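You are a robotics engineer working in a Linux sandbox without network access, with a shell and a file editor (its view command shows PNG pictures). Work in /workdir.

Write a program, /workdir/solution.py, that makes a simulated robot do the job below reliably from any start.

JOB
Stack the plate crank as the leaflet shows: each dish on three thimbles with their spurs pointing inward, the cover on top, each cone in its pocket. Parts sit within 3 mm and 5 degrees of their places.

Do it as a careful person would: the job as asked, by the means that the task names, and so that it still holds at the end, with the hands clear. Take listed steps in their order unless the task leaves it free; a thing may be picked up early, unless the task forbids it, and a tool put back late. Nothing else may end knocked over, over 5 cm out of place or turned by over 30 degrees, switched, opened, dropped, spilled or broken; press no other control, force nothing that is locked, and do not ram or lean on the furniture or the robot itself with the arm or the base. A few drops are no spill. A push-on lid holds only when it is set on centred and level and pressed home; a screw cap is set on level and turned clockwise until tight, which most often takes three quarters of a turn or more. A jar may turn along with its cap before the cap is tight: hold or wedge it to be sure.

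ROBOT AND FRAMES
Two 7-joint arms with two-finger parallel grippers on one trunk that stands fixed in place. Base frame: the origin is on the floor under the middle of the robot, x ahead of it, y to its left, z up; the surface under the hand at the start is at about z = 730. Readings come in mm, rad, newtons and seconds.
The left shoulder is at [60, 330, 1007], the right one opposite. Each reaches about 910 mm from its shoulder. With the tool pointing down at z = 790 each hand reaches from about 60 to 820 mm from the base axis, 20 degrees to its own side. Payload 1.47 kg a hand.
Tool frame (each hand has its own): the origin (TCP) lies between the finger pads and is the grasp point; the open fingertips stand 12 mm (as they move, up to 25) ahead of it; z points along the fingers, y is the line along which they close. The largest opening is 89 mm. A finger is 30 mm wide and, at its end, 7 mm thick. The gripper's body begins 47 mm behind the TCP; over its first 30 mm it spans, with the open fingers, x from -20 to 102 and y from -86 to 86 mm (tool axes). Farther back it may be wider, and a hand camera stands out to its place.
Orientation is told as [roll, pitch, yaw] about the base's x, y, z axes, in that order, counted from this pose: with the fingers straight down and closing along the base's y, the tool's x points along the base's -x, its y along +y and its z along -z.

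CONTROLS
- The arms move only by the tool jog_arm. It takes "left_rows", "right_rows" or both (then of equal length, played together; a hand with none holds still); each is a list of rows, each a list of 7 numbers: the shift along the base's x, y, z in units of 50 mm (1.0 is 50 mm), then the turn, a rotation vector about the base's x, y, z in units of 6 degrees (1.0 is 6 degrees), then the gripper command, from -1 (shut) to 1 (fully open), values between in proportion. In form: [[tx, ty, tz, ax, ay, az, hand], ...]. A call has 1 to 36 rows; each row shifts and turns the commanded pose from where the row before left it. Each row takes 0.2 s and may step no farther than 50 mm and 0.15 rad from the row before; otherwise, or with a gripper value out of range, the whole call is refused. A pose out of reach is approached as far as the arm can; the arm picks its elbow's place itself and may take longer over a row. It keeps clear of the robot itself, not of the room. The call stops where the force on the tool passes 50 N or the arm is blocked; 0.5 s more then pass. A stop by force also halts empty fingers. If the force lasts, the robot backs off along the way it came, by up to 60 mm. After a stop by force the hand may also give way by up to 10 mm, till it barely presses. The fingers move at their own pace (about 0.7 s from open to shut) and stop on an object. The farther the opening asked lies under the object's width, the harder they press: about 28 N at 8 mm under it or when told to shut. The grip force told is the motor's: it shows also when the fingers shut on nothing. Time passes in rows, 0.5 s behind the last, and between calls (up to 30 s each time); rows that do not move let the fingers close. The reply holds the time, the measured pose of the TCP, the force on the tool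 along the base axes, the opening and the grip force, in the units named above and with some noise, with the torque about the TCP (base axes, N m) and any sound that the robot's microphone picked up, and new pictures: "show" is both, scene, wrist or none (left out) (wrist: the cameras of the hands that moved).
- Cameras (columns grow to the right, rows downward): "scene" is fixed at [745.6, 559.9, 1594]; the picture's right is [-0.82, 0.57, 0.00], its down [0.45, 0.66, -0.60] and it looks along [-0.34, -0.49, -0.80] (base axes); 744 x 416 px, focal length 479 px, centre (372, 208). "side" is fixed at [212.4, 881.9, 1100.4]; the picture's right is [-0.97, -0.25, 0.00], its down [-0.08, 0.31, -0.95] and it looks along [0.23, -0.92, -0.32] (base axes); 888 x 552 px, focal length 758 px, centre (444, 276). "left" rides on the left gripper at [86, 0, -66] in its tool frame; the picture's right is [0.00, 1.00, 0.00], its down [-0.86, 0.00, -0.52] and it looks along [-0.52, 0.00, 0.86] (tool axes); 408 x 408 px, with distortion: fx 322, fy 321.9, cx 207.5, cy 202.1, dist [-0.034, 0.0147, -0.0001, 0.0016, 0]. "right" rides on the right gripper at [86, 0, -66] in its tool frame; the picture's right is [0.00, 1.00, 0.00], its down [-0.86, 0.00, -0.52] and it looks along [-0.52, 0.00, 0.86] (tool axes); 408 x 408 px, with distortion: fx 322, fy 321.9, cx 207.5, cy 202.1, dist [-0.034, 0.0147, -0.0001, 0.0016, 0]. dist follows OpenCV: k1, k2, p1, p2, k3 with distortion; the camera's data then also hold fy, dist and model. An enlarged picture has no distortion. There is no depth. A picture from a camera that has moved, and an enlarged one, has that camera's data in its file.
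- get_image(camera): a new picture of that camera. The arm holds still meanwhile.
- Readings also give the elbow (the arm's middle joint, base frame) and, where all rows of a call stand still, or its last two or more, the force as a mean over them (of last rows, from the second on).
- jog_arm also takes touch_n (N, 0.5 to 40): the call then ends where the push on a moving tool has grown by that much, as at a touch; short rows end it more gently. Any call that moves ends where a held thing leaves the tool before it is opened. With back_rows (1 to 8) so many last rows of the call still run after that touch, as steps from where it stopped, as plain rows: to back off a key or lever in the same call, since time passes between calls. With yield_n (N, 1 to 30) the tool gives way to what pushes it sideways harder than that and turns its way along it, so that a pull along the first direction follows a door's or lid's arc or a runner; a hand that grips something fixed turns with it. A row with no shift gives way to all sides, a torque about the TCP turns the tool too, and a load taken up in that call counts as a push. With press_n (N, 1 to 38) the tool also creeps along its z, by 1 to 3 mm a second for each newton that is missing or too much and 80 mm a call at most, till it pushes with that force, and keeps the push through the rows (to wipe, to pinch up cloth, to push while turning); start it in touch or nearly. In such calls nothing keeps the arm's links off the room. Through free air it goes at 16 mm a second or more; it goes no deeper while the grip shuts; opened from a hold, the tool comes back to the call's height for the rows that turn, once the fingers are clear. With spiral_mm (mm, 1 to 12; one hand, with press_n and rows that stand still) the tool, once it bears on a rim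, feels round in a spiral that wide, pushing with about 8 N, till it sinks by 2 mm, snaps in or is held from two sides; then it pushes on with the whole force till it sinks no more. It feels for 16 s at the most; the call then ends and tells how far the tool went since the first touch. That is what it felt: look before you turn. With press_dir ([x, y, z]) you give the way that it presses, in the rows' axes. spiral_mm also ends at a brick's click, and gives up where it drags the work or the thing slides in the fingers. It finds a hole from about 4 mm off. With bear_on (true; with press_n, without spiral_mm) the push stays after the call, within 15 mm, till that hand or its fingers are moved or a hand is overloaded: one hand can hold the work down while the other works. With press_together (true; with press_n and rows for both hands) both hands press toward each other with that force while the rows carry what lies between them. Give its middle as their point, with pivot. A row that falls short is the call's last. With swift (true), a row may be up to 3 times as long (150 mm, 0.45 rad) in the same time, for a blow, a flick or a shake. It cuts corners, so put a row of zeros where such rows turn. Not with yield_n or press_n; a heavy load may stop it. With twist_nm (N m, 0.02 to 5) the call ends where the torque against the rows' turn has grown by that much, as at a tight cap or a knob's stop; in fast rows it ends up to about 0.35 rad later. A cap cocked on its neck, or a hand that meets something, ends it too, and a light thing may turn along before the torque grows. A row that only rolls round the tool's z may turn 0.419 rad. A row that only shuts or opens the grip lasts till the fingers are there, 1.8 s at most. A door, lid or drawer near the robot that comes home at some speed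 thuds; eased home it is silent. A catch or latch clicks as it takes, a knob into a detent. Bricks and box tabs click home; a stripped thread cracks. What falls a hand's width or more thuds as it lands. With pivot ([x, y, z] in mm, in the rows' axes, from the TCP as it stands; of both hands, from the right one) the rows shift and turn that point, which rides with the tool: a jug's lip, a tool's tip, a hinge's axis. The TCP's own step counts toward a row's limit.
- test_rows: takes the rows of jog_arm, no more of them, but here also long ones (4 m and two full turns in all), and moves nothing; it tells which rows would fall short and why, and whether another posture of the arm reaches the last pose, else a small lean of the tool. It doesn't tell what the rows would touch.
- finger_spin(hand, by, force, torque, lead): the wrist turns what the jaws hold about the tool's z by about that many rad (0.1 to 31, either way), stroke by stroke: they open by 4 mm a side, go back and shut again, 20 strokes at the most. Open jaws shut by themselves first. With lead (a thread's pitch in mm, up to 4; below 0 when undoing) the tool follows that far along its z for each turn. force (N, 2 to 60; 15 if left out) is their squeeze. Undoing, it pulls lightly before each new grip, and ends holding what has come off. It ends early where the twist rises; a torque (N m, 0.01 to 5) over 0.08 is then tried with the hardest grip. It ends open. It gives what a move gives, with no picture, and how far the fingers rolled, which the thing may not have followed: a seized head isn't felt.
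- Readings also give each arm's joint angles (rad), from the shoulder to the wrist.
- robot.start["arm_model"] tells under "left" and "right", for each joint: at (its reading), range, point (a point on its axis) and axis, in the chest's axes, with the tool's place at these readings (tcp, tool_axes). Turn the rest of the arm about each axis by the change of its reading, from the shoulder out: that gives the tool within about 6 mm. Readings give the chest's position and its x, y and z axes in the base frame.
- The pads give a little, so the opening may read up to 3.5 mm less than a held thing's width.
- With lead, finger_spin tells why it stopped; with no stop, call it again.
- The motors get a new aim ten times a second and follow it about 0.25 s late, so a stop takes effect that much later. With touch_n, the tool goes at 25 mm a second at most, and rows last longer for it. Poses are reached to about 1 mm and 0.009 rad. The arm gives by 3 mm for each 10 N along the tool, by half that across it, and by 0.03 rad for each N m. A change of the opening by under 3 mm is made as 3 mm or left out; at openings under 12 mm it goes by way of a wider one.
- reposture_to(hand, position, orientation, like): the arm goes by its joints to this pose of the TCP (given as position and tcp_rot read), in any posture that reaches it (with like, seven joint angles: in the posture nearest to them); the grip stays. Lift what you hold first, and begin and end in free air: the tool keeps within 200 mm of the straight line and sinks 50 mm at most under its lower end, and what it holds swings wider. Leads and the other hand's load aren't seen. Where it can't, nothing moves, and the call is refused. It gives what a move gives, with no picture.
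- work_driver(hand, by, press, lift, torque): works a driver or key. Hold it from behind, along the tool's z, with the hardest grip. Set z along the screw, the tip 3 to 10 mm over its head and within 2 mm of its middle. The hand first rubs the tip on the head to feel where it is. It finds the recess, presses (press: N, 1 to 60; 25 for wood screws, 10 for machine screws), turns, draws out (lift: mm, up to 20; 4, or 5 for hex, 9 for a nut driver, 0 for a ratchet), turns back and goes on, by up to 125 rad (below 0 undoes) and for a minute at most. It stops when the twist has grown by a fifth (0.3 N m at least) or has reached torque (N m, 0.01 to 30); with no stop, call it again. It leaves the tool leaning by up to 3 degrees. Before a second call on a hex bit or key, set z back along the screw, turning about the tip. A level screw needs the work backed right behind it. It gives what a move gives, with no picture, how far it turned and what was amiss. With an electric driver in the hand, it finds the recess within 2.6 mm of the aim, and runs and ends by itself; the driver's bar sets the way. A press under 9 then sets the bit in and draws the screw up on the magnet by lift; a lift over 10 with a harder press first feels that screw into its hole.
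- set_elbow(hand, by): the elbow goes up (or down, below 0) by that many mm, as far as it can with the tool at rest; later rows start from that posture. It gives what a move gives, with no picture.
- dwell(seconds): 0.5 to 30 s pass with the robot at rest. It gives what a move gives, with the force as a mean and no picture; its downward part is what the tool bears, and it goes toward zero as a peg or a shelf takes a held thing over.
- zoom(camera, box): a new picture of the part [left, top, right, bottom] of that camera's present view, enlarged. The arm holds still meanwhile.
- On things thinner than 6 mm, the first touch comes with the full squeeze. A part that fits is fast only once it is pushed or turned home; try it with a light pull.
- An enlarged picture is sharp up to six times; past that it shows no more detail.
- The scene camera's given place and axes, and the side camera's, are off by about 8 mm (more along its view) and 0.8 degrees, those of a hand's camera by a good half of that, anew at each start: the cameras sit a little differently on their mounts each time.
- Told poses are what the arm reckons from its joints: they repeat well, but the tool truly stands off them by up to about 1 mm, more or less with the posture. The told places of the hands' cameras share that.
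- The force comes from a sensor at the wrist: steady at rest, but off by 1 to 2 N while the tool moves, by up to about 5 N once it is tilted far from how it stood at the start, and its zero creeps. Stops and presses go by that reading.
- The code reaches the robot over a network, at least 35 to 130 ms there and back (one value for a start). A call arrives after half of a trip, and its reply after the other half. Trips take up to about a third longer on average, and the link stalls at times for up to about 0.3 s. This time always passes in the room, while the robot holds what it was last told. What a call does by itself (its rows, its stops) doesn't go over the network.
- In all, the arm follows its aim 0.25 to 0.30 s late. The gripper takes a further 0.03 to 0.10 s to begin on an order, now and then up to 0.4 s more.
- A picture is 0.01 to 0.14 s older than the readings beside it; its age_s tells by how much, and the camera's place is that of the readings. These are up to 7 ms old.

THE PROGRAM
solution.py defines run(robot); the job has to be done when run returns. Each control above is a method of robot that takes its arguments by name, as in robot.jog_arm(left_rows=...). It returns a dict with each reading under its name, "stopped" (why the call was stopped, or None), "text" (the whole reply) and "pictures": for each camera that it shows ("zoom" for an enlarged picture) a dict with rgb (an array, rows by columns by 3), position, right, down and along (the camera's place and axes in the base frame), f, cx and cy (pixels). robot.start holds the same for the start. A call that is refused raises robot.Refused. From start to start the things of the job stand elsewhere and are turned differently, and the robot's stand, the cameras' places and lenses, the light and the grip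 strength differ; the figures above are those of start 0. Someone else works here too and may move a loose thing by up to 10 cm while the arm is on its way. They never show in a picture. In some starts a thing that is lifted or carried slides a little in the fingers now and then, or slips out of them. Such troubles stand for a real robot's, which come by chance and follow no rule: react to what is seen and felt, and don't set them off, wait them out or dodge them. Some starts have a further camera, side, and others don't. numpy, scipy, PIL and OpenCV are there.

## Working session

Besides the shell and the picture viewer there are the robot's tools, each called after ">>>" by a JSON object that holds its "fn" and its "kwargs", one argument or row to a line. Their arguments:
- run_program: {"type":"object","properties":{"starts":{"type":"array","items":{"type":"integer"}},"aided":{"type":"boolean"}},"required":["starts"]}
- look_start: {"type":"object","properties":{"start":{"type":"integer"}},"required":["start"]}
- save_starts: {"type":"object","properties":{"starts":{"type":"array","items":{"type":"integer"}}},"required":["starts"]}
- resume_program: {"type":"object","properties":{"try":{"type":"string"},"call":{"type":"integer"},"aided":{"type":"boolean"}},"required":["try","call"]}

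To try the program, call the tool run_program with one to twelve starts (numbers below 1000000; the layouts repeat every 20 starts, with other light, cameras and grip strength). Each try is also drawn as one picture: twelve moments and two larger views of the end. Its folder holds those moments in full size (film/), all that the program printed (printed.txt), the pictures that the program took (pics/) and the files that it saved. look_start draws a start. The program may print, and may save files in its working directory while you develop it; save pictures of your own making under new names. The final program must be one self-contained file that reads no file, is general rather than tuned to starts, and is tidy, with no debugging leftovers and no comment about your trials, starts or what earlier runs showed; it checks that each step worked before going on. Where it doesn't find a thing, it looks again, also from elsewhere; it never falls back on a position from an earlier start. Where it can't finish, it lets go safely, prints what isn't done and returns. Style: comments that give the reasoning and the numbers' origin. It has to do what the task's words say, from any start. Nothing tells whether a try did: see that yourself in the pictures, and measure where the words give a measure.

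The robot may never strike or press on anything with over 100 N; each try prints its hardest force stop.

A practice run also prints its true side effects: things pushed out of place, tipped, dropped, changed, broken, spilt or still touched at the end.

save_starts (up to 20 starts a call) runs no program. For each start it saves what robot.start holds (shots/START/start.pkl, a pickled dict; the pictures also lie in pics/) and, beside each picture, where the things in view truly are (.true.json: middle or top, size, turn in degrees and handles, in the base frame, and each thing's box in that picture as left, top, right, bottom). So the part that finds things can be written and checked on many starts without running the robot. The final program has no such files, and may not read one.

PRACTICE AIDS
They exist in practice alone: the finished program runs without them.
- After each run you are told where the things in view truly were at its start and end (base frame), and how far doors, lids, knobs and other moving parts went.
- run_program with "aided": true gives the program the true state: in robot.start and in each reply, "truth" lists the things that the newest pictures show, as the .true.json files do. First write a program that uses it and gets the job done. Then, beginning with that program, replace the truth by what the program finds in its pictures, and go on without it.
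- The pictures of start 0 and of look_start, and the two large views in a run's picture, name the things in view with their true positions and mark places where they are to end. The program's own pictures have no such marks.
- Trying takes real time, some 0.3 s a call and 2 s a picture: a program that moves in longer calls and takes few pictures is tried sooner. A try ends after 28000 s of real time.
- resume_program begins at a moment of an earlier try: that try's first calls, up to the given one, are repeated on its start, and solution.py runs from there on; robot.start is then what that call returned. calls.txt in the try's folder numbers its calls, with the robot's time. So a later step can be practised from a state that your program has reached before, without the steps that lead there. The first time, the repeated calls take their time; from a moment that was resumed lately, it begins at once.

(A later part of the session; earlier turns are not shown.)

```bash
cd /workdir; cat src/30_vision.py
```

```text
# ----------------------------------------------------------------------------------------------
# Vision: the parts are as pale as the board, so they are found and measured by their edges
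# ----------------------------------------------------------------------------------------------

def log_colours(rgb):
    """Brightness and two colour contrasts on a log scale, so that shade doesn't weaken edges.

    Adding a tenth of the range first keeps the grain of dark areas from being blown up.
    """
    red, green, blue = np.moveaxis(np.log(np.asarray(rgb, np.float32) + 25), -1, 0)
    return np.stack([(red + green + blue) / 3, 1.5 * (red - blue), 1.5 * green - 0.75 * (red + blue)], -1)


# The two colour contrasts of the glazes, the cones and the bare ceramic, read off pictures of them.
TINTS = {'blue': (-0.62, -0.02), 'green': (-0.03, 0.3), 'pink': (0.48, -0.24), 'white': (0.04, 0.0),
         'orange': (1.4, 0.08), 'yellow': (1.2, 0.4), 'purple': (-0.08, -0.36), 'ceramic': (0.33, 0.045)}


def off_colour(tint, colour):
    """Below 1 where a tint passes for the colour; shade and light shift the first contrast more."""
    return norm((tint - TINTS[colour]) / (0.4, 0.18), axis=-1)


def edge_energy(signal):
    """Per pixel: the squared gradient, and the same times cos and sin of twice its direction."""
    gx, gy = (cv2.Sobel(signal, -1, *order, scale=1 / 8) for order in ((1, 0), (0, 1)))
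    xx, yy, xy = (np.einsum('ijk,ijk->ij', a, b) for a, b in ((gx, gx), (gy, gy), (gx, gy)))
    return np.dstack([xx + yy, xx - yy, 2 * xy])


def sample(image, pixels):
    return cv2.remap(image, pixels.astype(np.float32), None, cv2.INTER_LINEAR)


class View:
    """An undistorted picture from a hand's camera, with the tool's pose at that moment."""

    def __init__(self, hand, picture):
        self.hand, self.rgb, self.f = hand, picture['rgb'], picture['f']
        self.centre = np.array([picture['cx'], picture['cy']]) - 0.5
        self.told_tool = pose(-hand.offset) @ hand.pose
        # An enlarged picture has pixels to spare: smoothing them brings out faint edges in shade.
        self.blur = max(0.9, 0.65 * self.f / hand.lens['f'])
        self.signal = log_colours(cv2.GaussianBlur(self.rgb.astype(np.float32), (0, 0), self.blur))
        self.energy = edge_energy(self.signal)
        # Usable pixels: not the picture's border, and not the fingers with a margin round them.
        self.usable = np.zeros(self.rgb.shape[:2], np.float32)
        self.usable[3:-3, 3:-3] = 1
        for corners in finger_solids(hand.opening):
            points = moved(inv(hand.mount), corners + np.sign(corners - corners.mean(0)) * hand.mount_doubt)
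            cv2.fillConvexPoly(self.usable, cv2.convexHull(self.pixels(points).round().astype(np.int32)), 0)
        # Most pixels lie on no edge, so the median tells what noise and wood grain give. The
        # second term is half a grey level, the least that a picture without noise resolves.
        self.faint = 2 * np.median(self.energy[self.usable > 0, 0]) + (0.003 / self.blur) ** 2

    @property
    def tool(self):
        """Worked out anew each time, so that a later calibration corrects earlier views too."""
        return pose(self.hand.offset) @ self.told_tool

    @property
    def camera(self):
        return self.tool @ self.hand.mount

    def pixels(self, points):
        """Where points that are given in the camera's own frame show."""
        return self.f * points[..., :2] / np.maximum(points[..., 2:], 1) + self.centre

    def project(self, points):
        return self.pixels(moved(inv(self.camera), points))

    def shows(self, points):
        return sample(self.usable, self.project(np.atleast_2d(points))[None])[0] > 0.99

    def tint(self, points):
        """The two colour contrasts at these points, less the camera's colour cast."""
        return sample(self.signal, self.project(points))[..., 1:] - self.hand.cast


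def camera_pose(picture):
    axes = np.array([picture['right'], picture['down'], picture['along']], float).T
    return pose(picture['position'], Rotation.from_matrix(axes).as_matrix())


class Edges:
    """What a view shows across the predicted edges of some things, up to `reach` mm either way."""

    def __init__(self, view, things, others, reach):
        camera = view.camera
        eye = camera[:3, 3]
        rows = []
        for thing in things:
            shape = thing.shape
            shown = shape.seen_from(moved(inv(thing.pose), eye))
            points = moved(thing.pose, shape.points[shown])
            keep = view.shows(points) if len(points) else np.zeros(0, bool)
            for other in (*things, *others):
                if other is not thing and keep.any():
                    into = inv(other.pose)
                    keep[keep] = ~other.shape.hides(moved(into, points[keep]), moved(into, eye))
            rows.append(np.c_[points, shape.tangents[shown] @ thing.pose[:3, :3].T, shape.lengths[shown]][keep])
        rows = np.vstack(rows)
        self.count = len(rows)
        if not self.count:
            return
        self.points = rows[:, :3]
        local = moved(inv(camera), self.points)
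        pixels = view.pixels(local)
        along = view.project(self.points + 0.1 * rows[:, 3:6]) - pixels
        self.pixel = local[:, 2] / view.f                               # mm a pixel
        self.slack = local[:, 2] / 250                                  # mm that 0.2 degrees at the arm make
        self.lengths = rows[:, 6] * norm(along, axis=1) * self.pixel / 0.1      # as foreshortened
        along /= norm(along, axis=1)[:, None] + 1e-9
        across = np.c_[-along[:, 1], along[:, 0]]
        # How far each edge moves across itself (mm) as the thing, or else the camera, moves.
        slope = np.c_[across, -np.sum(across * local[:, :2], 1) / local[:, 2]]
        self.slope = slope @ camera[:3, :3].T
        self.by_camera = -np.c_[slope, np.cross(local, slope)]
        # Along a short line across each sample, look for peaks of the gradient in that direction.
        self.half = int(max(2, reach / self.pixel.mean())) + 2
        steps = np.arange(-self.half, self.half + 1)
        lines = pixels[:, None] + steps[None, :, None] * across[:, None]
        energy = sum(sample(view.energy, lines + k * view.blur * along[:, None]) for k in (-1, 0, 1)) / 3
        total, cos, sin = np.moveaxis(energy, -1, 0)
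        aligned = cos * (across[:, :1] ** 2 - across[:, 1:] ** 2) + sin * 2 * across[:, :1] * across[:, 1:]
        rise = np.sqrt(np.maximum(total + aligned, 0) / 2)
        before, here, after = rise[:, :-2], rise[:, 1:-1], rise[:, 2:]
        peak = (here > before) & (here >= after) & (sample(view.usable, lines[:, 1:-1]) > 0.99)
        # Strength: near 1 for a clear edge that runs the right way, 0 for one 30 degrees off.
        self.strength = peak * np.maximum((2 * aligned - total) / (total + view.faint), 0)[:, 1:-1]
        vertex = 0.5 * (before - after) / (before - 2 * here + after - 1e-9)    # of a parabola through the peak
        self.offsets = (steps[1:-1] + peak * vertex) * self.pixel[:, None]

    def by_motion(self, origin):
        """How far each edge moves across itself as the things shift, or turn about this origin."""
        return np.c_[self.slope, np.cross(self.points - origin, self.slope)]

    def support(self, shifts, width):
        """The matched length of edge for each column of shifts (mm), with a tolerance of `width`."""
        spread = max(1.0, width / self.pixel.mean())
        table = cv2.dilate(self.strength.astype(np.float32), np.ones((1, 1 + 2 * int(spread / 2 + 0.5))))
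        table = np.pad(cv2.GaussianBlur(table, (2 * int(2 * spread) + 1, 1), spread / 2), ((0, 0), (1, 1)))
        index = np.clip(np.rint(shifts / self.pixel[:, None]).astype(int) + self.half, 0, 2 * self.half)
        return self.lengths @ np.take_along_axis(table, index, 1)

    def nearest(self, width):
        """For each edge sample the offset (mm) and the weight of the likeliest edge near it."""
        merit = self.strength * np.exp(-0.5 * (self.offsets / np.maximum(width, self.slack[:, None])) ** 2)
        rows, best = np.arange(self.count), merit.argmax(1)
        return self.offsets[rows, best], merit[rows, best]


# Trial steps that fill a box in six dimensions; the first is no step at all.
SCATTER = np.random.default_rng(0).uniform(-1, 1, (1500, 6)) * (np.arange(1500) > 0)[:, None]


def fit(things, views, spread, others=(), reach=5.0, axes=np.eye(3), calibrate=False):
    """Moves the things, as one rigid body, until their edges lie on those in the views.

    `spread` tells how well their present pose is known (see doubt), along `axes`; `others` may
    hide them. With `calibrate` the camera's mount is corrected as well. Returns the share of
    the visible edges that are matched, and their length in mm.
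    """
    prior = things[0].pose
    frame = np.kron(np.eye(2), axes)
    hand = views[0].hand

    def look(width):
        return [e for e in (Edges(view, things, others, width) for view in views) if e.count]

    def move(step):
        motion = nudged(things[0].pose, step) @ inv(things[0].pose)
        for thing in things:
            thing.pose = motion @ thing.pose

    # Parallel edges lie as little as 5 mm apart, so first try many poses at once, for the whole
    # pattern of edges; only then is each edge drawn to its nearest match.
    edges = look(1.5 * reach)
    if edges and not calibrate:
        slopes = [e.by_motion(prior[:3, 3]) for e in edges]
        box = np.minimum(2 * spread, np.r_[[reach] * 3, [min(0.35, reach / things[0].shape.half.max())] * 3])
        best = np.zeros(6)
        for scale in (1.0, 0.35):
            trials = best + (SCATTER * box * scale) @ frame.T
            best = trials[np.argmax(sum(e.support(s @ trials.T, reach * scale / 4) for e, s in zip(edges, slopes)))]
        move(best)
    # The tolerance narrows to 0.5 mm, about a pixel of the camera at its working distance.
    widths = [reach / k for k in (1, 1, 1.5, 2, 3, 5, 8)] if calibrate else [reach / 4, reach / 6]
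    for width in [max(w, 0.5) for w in widths] + [0.5, 0.5]:
        edges = look(2.5 * width)
        if not edges:
            return 0.0, 0.0
        slopes = np.vstack([np.c_[e.by_motion(things[0].pose[:3, 3]) @ frame, e.by_camera] for e in edges])
        offsets, merits = np.hstack([e.nearest(width) for e in edges])
        lengths, slack = np.hstack([(e.lengths, e.slack) for e in edges])
        # Every 5 mm of edge counts as one reading, the better the nearer it is to the camera.
        weights = merits * lengths / 5 / (0.7 * slack) ** 2
        strayed = np.r_[frame.T @ step_between(prior, things[0].pose),
                        calibrate * step_between(np.eye(4), inv(hand.told_mount) @ hand.mount)]
        # A hand camera's told place is off by about 5 mm, more along its view, and 0.5 degrees.
        stiffness = np.r_[spread, doubt(5, 10, 0.5, 0.5) * (1 if calibrate else 1e-5)] ** -2.0
        step = np.zeros(12)
        for _ in range(4):              # least squares, with ever less weight on edges that don't agree
            robust = weights / (1 + ((slopes @ step - offsets) / np.maximum(width, slack)) ** 2)
            step = np.linalg.solve(slopes.T @ (slopes * robust[:, None]) + np.diag(stiffness),
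                                   slopes.T @ (robust * offsets) - stiffness * strayed)
        move(frame @ step[:6])
        if calibrate:
            hand.mount = hand.mount @ nudged(np.eye(4), step[6:])
    return merits @ lengths / lengths.sum(), lengths.sum()


def best_fit(thing, guesses, views, spread, others, reach, axes=np.eye(3), penalty=lambda at: 0.0):
    """Fits from each guess and keeps the best; the first is the likeliest and wins near ties.

    Returns the share of matched edges, scaled down where less than half a small part (60 mm) shows.
    """
    results = []
    for k, guess in enumerate(guesses):
        fitted = thing.at(guess)
        share, length = fit([fitted], views, spread, others, reach, axes)
        results.append((share * min(1, length / 60) + 0.02 * (k == 0) - penalty(fitted.pose), fitted.pose))
    share, thing.pose = max(results, key=lambda result: result[0])
    return share


def evenly_matched(thing, views, others):
    """The share of matched edges in the direction where it is least, so that a mere line counts little.

    It is scaled down where under 100 mm of edge show, about one view of a small part.
    """
    edges = [e for e in (Edges(view, [thing], others, 1.25) for view in views) if e.count]
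    if not edges:
        return 0.0
    merits, lengths = np.hstack([(e.nearest(0.5)[1], e.lengths) for e in edges])
    across = np.hstack([np.arctan2(e.slope[:, 1], e.slope[:, 0]) for e in edges])
    weights = lengths[:, None] * np.cos(across[:, None] - np.radians(np.arange(0, 180, 30))) ** 4
    return (merits @ weights / weights.sum(0)).min() * min(1, lengths.sum() / 100)


class Plan:
    """Views redrawn as seen from straight above, one layer for each height, and merged.

    An edge falls on the same cell in all views only in the layer of its true height, so a part's
    outline can be searched for anywhere by shifting and adding layers.
    """

    def __init__(self, views, xs, ys, cell):
        self.views, self.cell, self.layers = views, cell, {}
        self.grid = np.stack(np.meshgrid(np.arange(*xs, cell), np.arange(*ys, cell)), -1)

    def redrawn(self, z):
        """Each view's signal on the cells of the plane at height z, and which of the cells it shows."""
        for view in self.views:
            pixels = view.project(np.dstack([self.grid, np.full(self.grid.shape[:2], z)]))
            usable = cv2.erode(np.uint8(sample(view.usable, pixels) > 0.99), np.ones((3, 3)))
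            if usable.any():
                blur = max(0.3, 0.4 * self.cell * view.f / (view.camera[2, 3] - z))
                yield sample(cv2.GaussianBlur(view.signal, (0, 0), blur), pixels), usable

    def layer(self, z):
        """Twice the edges' direction as a complex number; of full length well above 1.5 % contrast a cell."""
        if z not in self.layers:
            field, count = np.zeros(self.grid.shape, np.float32), np.zeros(self.grid.shape[:2], np.float32)
            for signal, usable in self.redrawn(z):
                energy = edge_energy(signal)
                field += energy[..., 1:] * (usable / (energy[..., 0] + 0.015 ** 2))[..., None]
                count += usable
            field = cv2.GaussianBlur(field / np.maximum(count, 1)[..., None], (0, 0), 0.7)
            self.layers[z] = field[..., 0] - 1j * field[..., 1]
        return self.layers[z]

    def tinted(self, z, colours):
        """The cells that show one of these colours at height z, or lie within 6 mm of one that does."""
        points = np.dstack([self.grid, np.full(self.grid.shape[:2], z)])
        found = np.zeros(self.grid.shape[:2], np.uint8)
        for view in self.views:
            tint, usable = view.tint(points), sample(view.usable, view.project(points)) > 0.99
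            for colour in colours:
                found |= usable & (off_colour(tint, colour) < 1)
        return cv2.dilate(cv2.erode(found, np.ones((2, 2))), np.ones((2 * int(6 / self.cell) + 1,) * 2)) > 0

    def search(self, kind, rest, yaws, count, *grounds):
        """The `count` best poses for a thing that rests in the given way, best first.

        `grounds` give the heights that it may rest on, for all cells or for each; nan rules one out.
        """
        shape, size = SHAPES[kind], self.grid.shape[:2]
        pad = int(shape.radius / self.cell) + 1
        padded = [cv2.getOptimalDFTSize(n + pad) for n in size]
        spectra = {}
        best, which, tried = np.full(size, -1.0, np.float32), np.zeros(size, int), []
        grounds = np.array([np.broadcast_to(ground, size) for ground in grounds])
        # The pattern: the level edges that show from above, sorted into layers 4 mm apart.
        shown = shape.seen_from(moved(inv(rest), moved(rest, shape.middle) + (0, 0, 400)))
        shown = shown[np.abs(shape.tangents[shown] @ rest[2, :3]) < 0.5]
        for level in np.unique(grounds[np.isfinite(grounds)]):
            heights = 4 * np.rint((moved(rest, shape.points[shown])[:, 2] + level) / 4)
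            for yaw in yaws:
                at = flat(z=level, yaw=yaw) @ rest
                cells = np.rint(moved(at, shape.points[shown])[:, :2] / self.cell).astype(int)
                tangents = shape.tangents[shown] @ at[:2, :3].T
                votes = -shape.lengths[shown] * np.exp(2j * np.arctan2(tangents[:, 1], tangents[:, 0]))
                total = 0               # the correlation at all cells at once, by Fourier transform
                for z in np.unique(heights):
                    if z not in spectra:
                        spectra[z] = fft2(self.layer(z), padded)
                    stamp, here = np.zeros(padded, np.complex64), heights == z
                    np.add.at(stamp, (-cells[here, 1] % padded[0], -cells[here, 0] % padded[1]), votes[here])
                    total = total + spectra[z] * fft2(stamp)
                score = ifft2(total).real[:size[0], :size[1]] / shape.lengths[shown].sum()
                score[(grounds != level).all(0)] = -1
                which[score > best] = len(tried)
                best = np.maximum(best, score)
                tried.append(at)
        peaks = np.argwhere((best == cv2.dilate(best, np.ones((9, 9)))) & (best > 0))
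        peaks = sorted(map(tuple, peaks), key=lambda p: -best[p])[:count]
        return [pose((*self.grid[p], 0)) @ tried[which[p]] for p in peaks]
```

```bash
cd /workdir; cat src/40_hand.py src/50_bench.py
```

```text
# ----------------------------------------------------------------------------------------------
# Moving a hand
# ----------------------------------------------------------------------------------------------

DOWN = np.diag([-1.0, 1.0, -1.0])       # the tool's axes at zero roll, pitch and yaw
OPEN = 89.0
# From the arm's model: this point of the tool frame is level with the wrist's bend, 76 mm beside it.
WRIST = (0, 0, -247)


class Trouble(Exception):
    """A step didn't work; the message says what was seen or felt."""


class Stuck(Exception):
    """The job can't go on."""


def tool_pose(at, yaw, lean=(0.0, 0.0, 0.0)):
    """Fingers down, turned by yaw about the vertical, then tipped by the rotation vector `lean`."""
    return pose(at, turn_by(lean) @ about('z', yaw) @ DOWN)


def yaw_and_lean(tool):
    """The reverse of tool_pose."""
    axis = np.cross(-UP, tool[:3, 2])
    lean = axis * np.arctan2(norm(axis), -tool[2, 2]) / (norm(axis) + 1e-12)
    return yaw_of(turn_by(-lean) @ tool[:3, :3] @ DOWN), lean


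class Hand:
    """One arm with its gripper and camera."""

    def __init__(self, robot, side):
        self.robot, self.side = robot, side
        self.sign = 1 if side == 'left' else -1
        start = robot.start
        self.shoulder = np.add(start['chest position'], start['arm_model'][side]['point'][1])
        self.offset = np.zeros(3)       # added to told positions, so that both arms agree on the base
        self.cast = np.zeros(2)         # of its camera's colours
        self.command = 1.0              # the gripper's
        self.read(start)
        self.aim = self.pose            # the commanded pose, from which the next rows count
        self.lens = start['pictures'][side]
        self.told_mount = inv(self.pose) @ camera_pose(self.lens)
        self.mount, self.mount_doubt = self.told_mount, 4.0     # the camera in the tool frame; mm

    def call(self, control, **arguments):
        try:
            return getattr(self.robot, control)(**arguments)
        except self.robot.Refused as refusal:
            raise Trouble(f'the robot refused {control} ({refusal})') from refusal

    def read(self, reply):
        """Takes in a reply's readings; returns why the call was stopped, if it was."""
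        def own(name):
            return reply[f'{self.side}_{name}']
        turn = Rotation.from_euler('xyz', own('tcp_rot')).as_matrix() @ DOWN
        self.pose = pose(self.offset + own('position'), turn)
        self.opening, self.force = own('opening'), np.array(own('wrist_force'))
        self.last_joint, self.elbow = np.degrees(own('joint angles')[6]), np.array(own('elbow'))
        return reply['stopped']

    def shift(self, by):
        """Corrects where the hand is believed to be."""
        self.offset = self.offset + by
        self.pose, self.aim = pose(by) @ self.pose, pose(by) @ self.aim

    def bearing(self, at):
        """The direction from the shoulder to a point."""
        return heading(at[:2] - self.shoulder[:2])

    def twist(self, tool):
        """The last joint's angle, near enough: 0 with the camera on the side away from the shoulder."""
        return wrap(yaw_and_lean(tool)[0] - self.bearing(tool[:3, 3]) - 180)

    def stretch(self, tool):
        """From the shoulder to the wrist's bend."""
        x, y, z = moved(inv(tool), self.shoulder) - WRIST
        return np.hypot(np.hypot(x, y) - 76, z)

    def strain(self, tool):
        """How awkward a pose is for the arm: 0 for an easy one, infinite for one not to be tried."""
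        twist, stretch = abs(self.twist(tool)), self.stretch(tool)
        lean = np.degrees(norm(yaw_and_lean(tool)[1]))
        # The last joint ends at 175 degrees, and the straight arm measures 649 mm; a leaning hand
        # needs the margins. Leaning farther, the gripper's body would lie on the table.
        if twist > 152 or stretch > 635 or lean > 66:
            return np.inf
        return (max(0, twist - 90) / 50) ** 2 + (max(0, stretch - 540) / 70) ** 2 + (lean / 30) ** 2

    def path(self, start, goal, shares):
        """Poses on the straight way between two, never turning through the last joint's stop."""
        a, b = (np.r_[tool[:3, 3], self.twist(tool), yaw_and_lean(tool)[1]] for tool in (start, goal))
        if start is self.aim:
            # Close to the stop, only the joint's own reading tells which side of it the hand is on.
            a[3] = self.sign * self.last_joint + wrap(a[3] - self.sign * self.last_joint)
        states = [a + (b - a) * share for share in shares]
        return [tool_pose(s[:3], s[3] + self.bearing(s) + 180, s[4:]) for s in states]

    def rows(self, goals, stride=45.0, turn=0.14):
        """Rows through these poses; the steps stay a little under a row's limits, 50 mm and 0.15 rad."""
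        rows = []
        for start, goal in zip([self.aim] + goals, goals):
            def steps(shares):
                path = self.path(start, goal, shares)
                return np.array([step_between(*pair) for pair in zip(path, path[1:])])

            shift = norm(goal[:3, 3] - start[:3, 3])
            angle = 16 * norm(steps(np.linspace(0, 1, 17))[:, 3:], axis=1).max()
            # A short last step, 3 mm or one degree, lets the arm come to rest before the call ends.
            last = 1 / max(shift / min(3, stride), np.degrees(angle), 1)
            count = int(np.ceil(max(shift / stride, angle / turn) * (1 - last))) if last < 0.5 else 0
            shares = np.r_[np.linspace(0, 1 - last, count + 1), 1]
            rows += [[*step[:3] / 50, *np.degrees(step[3:]) / 6, self.command] for step in steps(shares)]
        return np.array(rows).tolist()

    def jog(self, rows, **options):
        """Plays the rows, 36 a call; returns why they were stopped, if they were."""
        for first in range(0, len(rows), 36):
            part = rows[first:first + 36]
            stopped = self.read(self.call('jog_arm', **{f'{self.side}_rows': part}, **options))
            for row in part:
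                self.aim = nudged(self.aim, np.r_[np.multiply(row[:3], 50), np.radians(row[3:6]) * 6])
            # The arm rests up to 1 mm off its aim, anew after each move. Counting from the reading
            # would pass that on to the next move, so the reading only draws the aim toward it,
            # unless the arm has missed by about twice its precision.
            miss = step_between(self.aim, self.pose)
            fell_short = stopped or norm(miss[:3]) > 2 or norm(miss[3:]) > 0.015
            self.aim = nudged(self.aim, miss * (1 if fell_short else 0.3))
            if stopped:
                return stopped
        return None

    def raise_elbow(self):
        """Over many moves the elbow drifts sideways, toward the wall and the first joint's stop."""
        wrist, elbow = moved(self.pose, WRIST) - self.shoulder, self.elbow - self.shoulder
        if abs(np.cross(wrist, elbow)[2]) > 60 * norm(wrist[:2]):       # 60 mm out of the upright plane
            self.read(self.call('set_elbow', hand=self.side, by=400))
            self.aim = self.pose

    def can_follow(self, goals):
        """Whether the arm reaches all along this way. Nothing moves, so the rows may be long."""
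        reply = self.call('test_rows', **{f'{self.side}_rows': self.rows(goals, 500, 0.8)[:36]})
        return not reply.get(f'{self.side} hand would fall short')

    def move(self, goal, opening=None, exact=True):
        """A move through free air; the fingers go to `opening` on the way.

        An `exact` one has failed if it misses by four times the arm's precision.
        """
        if opening is not None:
            self.set_command(opening)
        stopped = self.jog(self.rows([goal]))
        miss = step_between(self.pose, goal)
        if stopped or exact and (norm(miss[:3]) > 4 or norm(miss[3:]) > 0.04):
            raise Trouble(f'the {self.side} hand ended {norm(miss[:3]):.0f} mm from its goal'
                          f' ({stopped or "out of reach"})')

    def feel(self, goal, newtons, stride):
        """A slow move that ends at a touch; returns whether there was one.

        The force reads up to 2 N off on the way, so 3 N is the lightest touch that can be trusted.
        Without a touch the hand has to arrive, or a part might be let go in mid air; rubbing and
        the arm's give account for up to 6 mm.
        """
        touched = bool(self.jog(self.rows([goal], stride), touch_n=newtons))
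        miss = norm(goal[:3, 3] - self.pose[:3, 3])
        if not touched and miss > 6:
            raise Trouble(f'the {self.side} hand ended {miss:.0f} mm from its goal without a touch')
        return touched

    def press_down(self, newtons, shift):
        """Presses down while shifting sideways; the still rows give a steady reading of the force."""
        rows = [[*step / 50, 0, 0, 0, self.command] for step in (shift, *np.zeros((3, 3)))]
        self.jog(np.array(rows).tolist(), press_n=newtons, press_dir=[0, 0, -1])

    def set_command(self, opening):
        """The opening is linear in the command, from -0.6 mm (pressed shut) to 89 mm."""
        self.command = float(np.clip((opening + 0.6) / 44.8 - 1, -1, 1))

    def fingers(self, opening):
        self.set_command(opening)
        self.jog([[0.0] * 6 + [self.command]])

    def facing(self, point, distance, yaw, tip=0.0):
        """The tool pose that has the point in mid picture, with the hand tipped about the jaws' line."""
        turn = about('z', yaw) @ DOWN @ about('y', tip)
        return pose(point - turn @ moved(self.told_mount, (0, 0, distance)), turn)

    def look(self, points=None, margin=8.0):
        """A view of these points and `margin` mm round them, or the camera's whole view.

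        Even that is taken as an enlarged picture, since those are free of distortion.
        """
        size = self.lens['rgb'].shape[0]
        box = [0, 0, size, size]
        if points is not None:
            local = moved(inv(self.pose @ self.mount), points)
            depth = np.maximum(local[:, 2:], 30)
            lens = self.lens
            pixels = lens['f'] * local[:, :2] / depth + (lens['cx'], lens['cy'])
            low, high = np.clip(pixels.min(0), 0, size), np.clip(pixels.max(0), 0, size)
            # Enlarging past four times adds blur and grain rather than detail.
            half = int(np.clip((high - low).max() / 2 + margin * lens['f'] / depth.mean(), size // 8, size // 2))
            u, v = np.clip((low + high) / 2, half, size - half).astype(int).tolist()
            box = [u - half, v - half, u + half, v + half]
        return View(self, self.call('zoom', camera=self.side, box=box)['pictures']['zoom'])


# ----------------------------------------------------------------------------------------------
# What lies where
# ----------------------------------------------------------------------------------------------

DISHES = ('blue', 'green', 'pink', 'white')     # from the bottom up, as in the leaflet's steps
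CONES = ('orange', 'yellow', 'purple')          # from left to right, seen from the rack's side
WORK_AREA = (170, 820), (-700, 560)             # the part of the table that the hands can reach
BEHIND_BOARD = (500, 1050), (-450, 350)         # from the board's middle to the wall
SMALL = ('thimble', 'cone')                     # the parts that can fall over

# How to search for each kind: the cell's size (mm), the yaws to try, how many the kit has, their
# colours, and the share of matched edges above which a find is sure. That share lies between what
# clutter gives and what the part does; it is lowest for a cone, which its colour gives away.
Search = collections.namedtuple('Search', 'cell yaws count colours share')
SEARCHES = {'dish': Search(2.5, [0], 4, DISHES, 0.4),
            'cover': Search(2.5, range(0, 120, 5), 1, (), 0.3),
            'cone': Search(1.5, range(0, 360, 15), 3, CONES, 0.15),
            'thimble': Search(1.5, range(0, 360, 15), 12, (), 0.27)}


def area_round(point):
    """As far as a part is moved by someone else, or rolls after a fall, plus its own half width."""
    return [(middle - 150, middle + 150) for middle in point[:2]]


def colour_of(thing, views):
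    """The nearest of the colours that this kind comes in, or None if it looks like none of them."""
    patch = moved(thing.pose, ring(25, 5) if thing.kind == 'dish' else ring(3, 15))     # its floor, or its core
    tints = np.vstack([view.tint(patch[None])[0][view.shows(patch)] for view in views])
    if not len(tints):
        return None
    off = {colour: off_colour(np.median(tints, axis=0), colour) for colour in SEARCHES[thing.kind].colours}
    return min(off, key=off.get) if min(off.values()) < 1.5 else None


def rightly_coloured(thing, views):
    """Edges alone can mislead: an empty pocket has much the same ones as a cone's foot."""
    return not thing.colour or colour_of(thing, views) == thing.colour


def find_one(kind, views, area, yaws, level, reach):
    """The best match for a large thing that lies level, and the share of its edges that are matched.

    Any such thing shows well over 500 mm of edge; a match with less is scaled down.
    """
    found = []
    for at in Plan(views, *area, 4.0).search(kind, UPRIGHT, yaws, 3, level):
        thing = Thing(kind, at)
        share, length = fit([thing], views, doubt(reach, 0.05, 0.02, 3), reach=reach)
        found.append((share * min(1, length / 500), thing))
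    return max(found, key=lambda pair: pair[0], default=(0, None))


class Bench:
    """The things on the table."""

    def __init__(self):
        self.table = Thing('table', flat(z=TABLE_Z))
        self.board = self.leaflet = self.base = None
        self.stacked = {}               # for each step that is done, its part
        self.loose = []
        self.mirages = []               # parts that seemed to show from afar, but not from close by

    @property
    def stack(self):
        return [self.base, *self.stacked.values()]

    def standing(self, but=None):
        """All that stands on the table and the board, and may hide a part."""
        return [t for t in (self.leaflet, *self.stack, *self.loose) if t is not None and t is not but]

    def move_stack(self, base_pose):
        """The base is now known to be here, and all that is on it has gone along."""
        motion = base_pose @ inv(self.base.pose)
        for thing in self.stack + [t for t in self.loose if t.raised]:
            thing.pose = motion @ thing.pose

    def inside_board(self, points, far=0.0, right=0.0):
        """How far within the board's outline, widened on these two sides, the points lie."""
        local = (points[..., :2] - self.board.pose[:2, 3]) @ self.board.pose[:2, :2]
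        half = self.board.shape.half[:2]
        return np.minimum(half + (far, 0) - local, half + (0, right) + local).min(-1)

    def level(self, points):
        """No part is under 12 mm wide, so one whose middle is this near to the board stands on it."""
        return np.where(self.inside_board(points) > -5, BOARD_Z, TABLE_Z)

    def settle(self, thing):
        """Lays a part level where it has to be so; returns how well its pose is then known."""
        yaw = 0.01 if thing.kind == 'dish' else 8       # half the search's step; a dish's yaw doesn't show
        spot, within = thing.spot, self.inside_board(thing.corners)
        if thing.raised:
            return doubt(2, 1, 2, yaw)
        overhangs = within.min() < -15 and within.max() > 0
        if tilt_of(spot) > 4 or overhangs and not (thing.kind in SMALL and thing.rest is UPRIGHT):
            return doubt(3, 3, 4, yaw)      # it leans on something, or may tip over the board's edge
        thing.pose = flat(*spot[:2, 3], self.level(spot[:3, 3]), yaw_of(spot)) @ thing.rest
        return doubt(3, 0.7, 0.3, yaw)

    def gaps(self, shape, at, but=None):
        """How far a body in this pose is from each thing."""
        things = [t for t in (self.table, self.board, *self.standing(but)) if t is not None]
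        return np.array([gap_between(shape, at, t.shape, t.pose) for t in things])

    def ground(self, plan, on_floors):
        """For each cell of the plan, the height on which a part would rest there; nan where none can."""
        # The table ends 45 mm before the board and 70 mm left of it, and goes on along the other sides.
        heights = np.where(self.inside_board(plan.grid, 115, 115) > -35, self.level(plan.grid), np.nan)
        for thing in filter(None, [self.leaflet] + [t for t in self.standing() if t.kind in FLOORS]):
            outline = np.rint((thing.corners[:, :2] - plan.grid[0, 0]) / plan.cell).astype(np.int32)
            floor = thing.pose[2, 3] + FLOORS.get(thing.kind, np.nan) if on_floors else np.nan
            cv2.fillConvexPoly(heights, cv2.convexHull(outline), floor)
        return heights

    def take_stock(self, views, area, fallen=True, leniency=1.0):
        """Finds the loose parts in this area afresh; the large ones first, as they rule out the rest.

        With a `leniency` under 1 it also lists doubtful finds, which a close look will settle.
        """
        (x0, x1), (y0, y1) = area
        former = [t for t in self.loose if x0 < t.pose[0, 3] < x1 and y0 < t.pose[1, 3] < y1]
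        self.loose = [t for t in self.loose if t not in former]
        plans = {}
        for kind, how in SEARCHES.items():
            known = [t for t in self.standing() if t.kind == kind and (t.sure or t.colour)]
            missing, colours = how.count - len(known), set(how.colours) - {t.colour for t in known}
            if missing <= 0:
                continue
            if how.cell not in plans:
                plans[how.cell] = Plan(views, (x0 - 50, x1 + 50), (y0 - 50, y1 + 50), how.cell)
            plan = plans[how.cell]
            ground = self.ground(plan, fallen)
            if kind == 'cone':
                ground[~plan.tinted(BOARD_Z + 8, colours)] = np.nan
            # Twice as many poses as parts, and some more, since clutter may outdo a part in the rough search.
            count = 2 * missing + 8
            hunches = [Thing(kind, at) for rest in (RESTS[kind] if fallen else [UPRIGHT])
                       for at in plan.search(kind, rest, how.yaws, count, ground)]
            if fallen:
                hunches += self.propped(kind, colours, plan, count, ground) + [t for t in former if t.kind == kind]
            found = [(self.weigh(thing, views), thing) for thing in hunches if not self.overlaps(thing)]
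            for share, thing in sorted(found, key=lambda pair: -pair[0]):
                thing.colour, thing.sure = colour_of(thing, views) if how.colours else None, share > how.share
                if (missing and share > leniency * how.share and not self.overlaps(thing)
                        and (thing.colour in colours or not how.colours)):
                    self.loose.append(thing)
                    colours.discard(thing.colour)
                    missing -= 1

    def propped(self, kind, colours, plan, count, ground):
        """Hunches for a part that is more or less upright on top of others, at any height up to the stack's.

        Each is fitted from level and from six slants of 17 degrees, about what a thimble under
        one side of a dish gives, and what a thimble that is cocked on its peg has.
        """
        top = max(t.corners[:, 2].max() for t in self.stack)
        heights = [np.where(np.isnan(ground), np.nan, z) for z in np.arange(BOARD_Z + 8, top + 8, 8)]
        things = [Thing(kind, at) for at in plan.search(kind, UPRIGHT, SEARCHES[kind].yaws, count, *heights)]
        things = [t for t in things if not colours or colour_of(t, plan.views) in colours]
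        slants = [np.eye(3)] + [turn_by(about('z', a) @ (0.3, 0, 0)) for a in range(0, 360, 60)]
        for thing in things:
            guesses = [pose(thing.middle, slant) @ pose(-thing.middle) @ thing.pose for slant in slants]
            best_fit(thing, guesses, plan.views, doubt(4, 6, 8, 6), self.near(thing), 8)
        return [thing for thing in things if thing.raised]

    def near(self, thing):
        """The things that may hide it from above."""
        return [t for t in self.standing() if apart(t.pose, thing.pose) < 150]

    def weigh(self, thing, views):
        """Fits a roughly found part; returns how well it matches, marked down for each mirage there."""
        rest, near = thing.rest, self.near(thing)
        fit([thing], views, self.settle(thing), near, 2.5 * SEARCHES[thing.kind].cell)
        doubted = sum(t.rest is rest and norm(t.middle - thing.middle) < 12 for t in self.mirages)
        return evenly_matched(thing, views, near) * 0.6 ** doubted

    def overlaps(self, thing):
        """Whether it would be inside another thing, by more than a rough find is off."""
        return any(gap_between(thing.shape, thing.pose, t.shape, t.pose) < -2.5 or norm(t.middle - thing.middle) < 8
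                   for t in self.standing(thing))

    def uncovered(self, thing):
        """Whether nothing stands straight above its middle."""
        middle, eye = thing.middle, thing.middle + 300 * UP
        return not any(t.shape.hides(moved(inv(t.pose), [middle]), moved(inv(t.pose), eye))[0]
                       for t in self.standing(thing))

    def strays(self):
        """The loose parts that lie on the stack or on each other, from the top down."""
        return sorted((t for t in self.loose if t.raised), key=lambda t: -t.spot[2, 3])

    def free_spots(self, thing, near):
        """Level poses on the board, 70 mm apart, where a hand has room round this part; the nearest first."""
        spots = moved(self.board.pose, [(x, y, 0) for x in range(-125, 126, 25) for y in range(-400, 401, 25)])
        spots = spots[self.inside_board(spots) > thing.shape.half[:2].max() + 10]
        # 50 mm round the part suit any grasp and 10 mm a few. By the stack, the wrist needs room too.
        room = np.min([norm(spots[:, None, :2] - t.corners[::3, :2], axis=2).min(1) - 45 * (t is self.base)
                       for t in self.standing(thing)], axis=0) - thing.shape.half[:2].max()
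        room[norm(spots[:, :2] - self.base.middle[:2], axis=1) < 150] = -100
        chosen = []
        for k in np.argsort(norm(spots[:, :2] - near[:2], axis=1) + 10 * np.maximum(0, 50 - room)):
            if room[k] > 10 and all(norm(spots[k] - other) > 70 for other in chosen):
                chosen.append(spots[k])
        return [flat(x, y, BOARD_Z) for x, y, _ in chosen]
```

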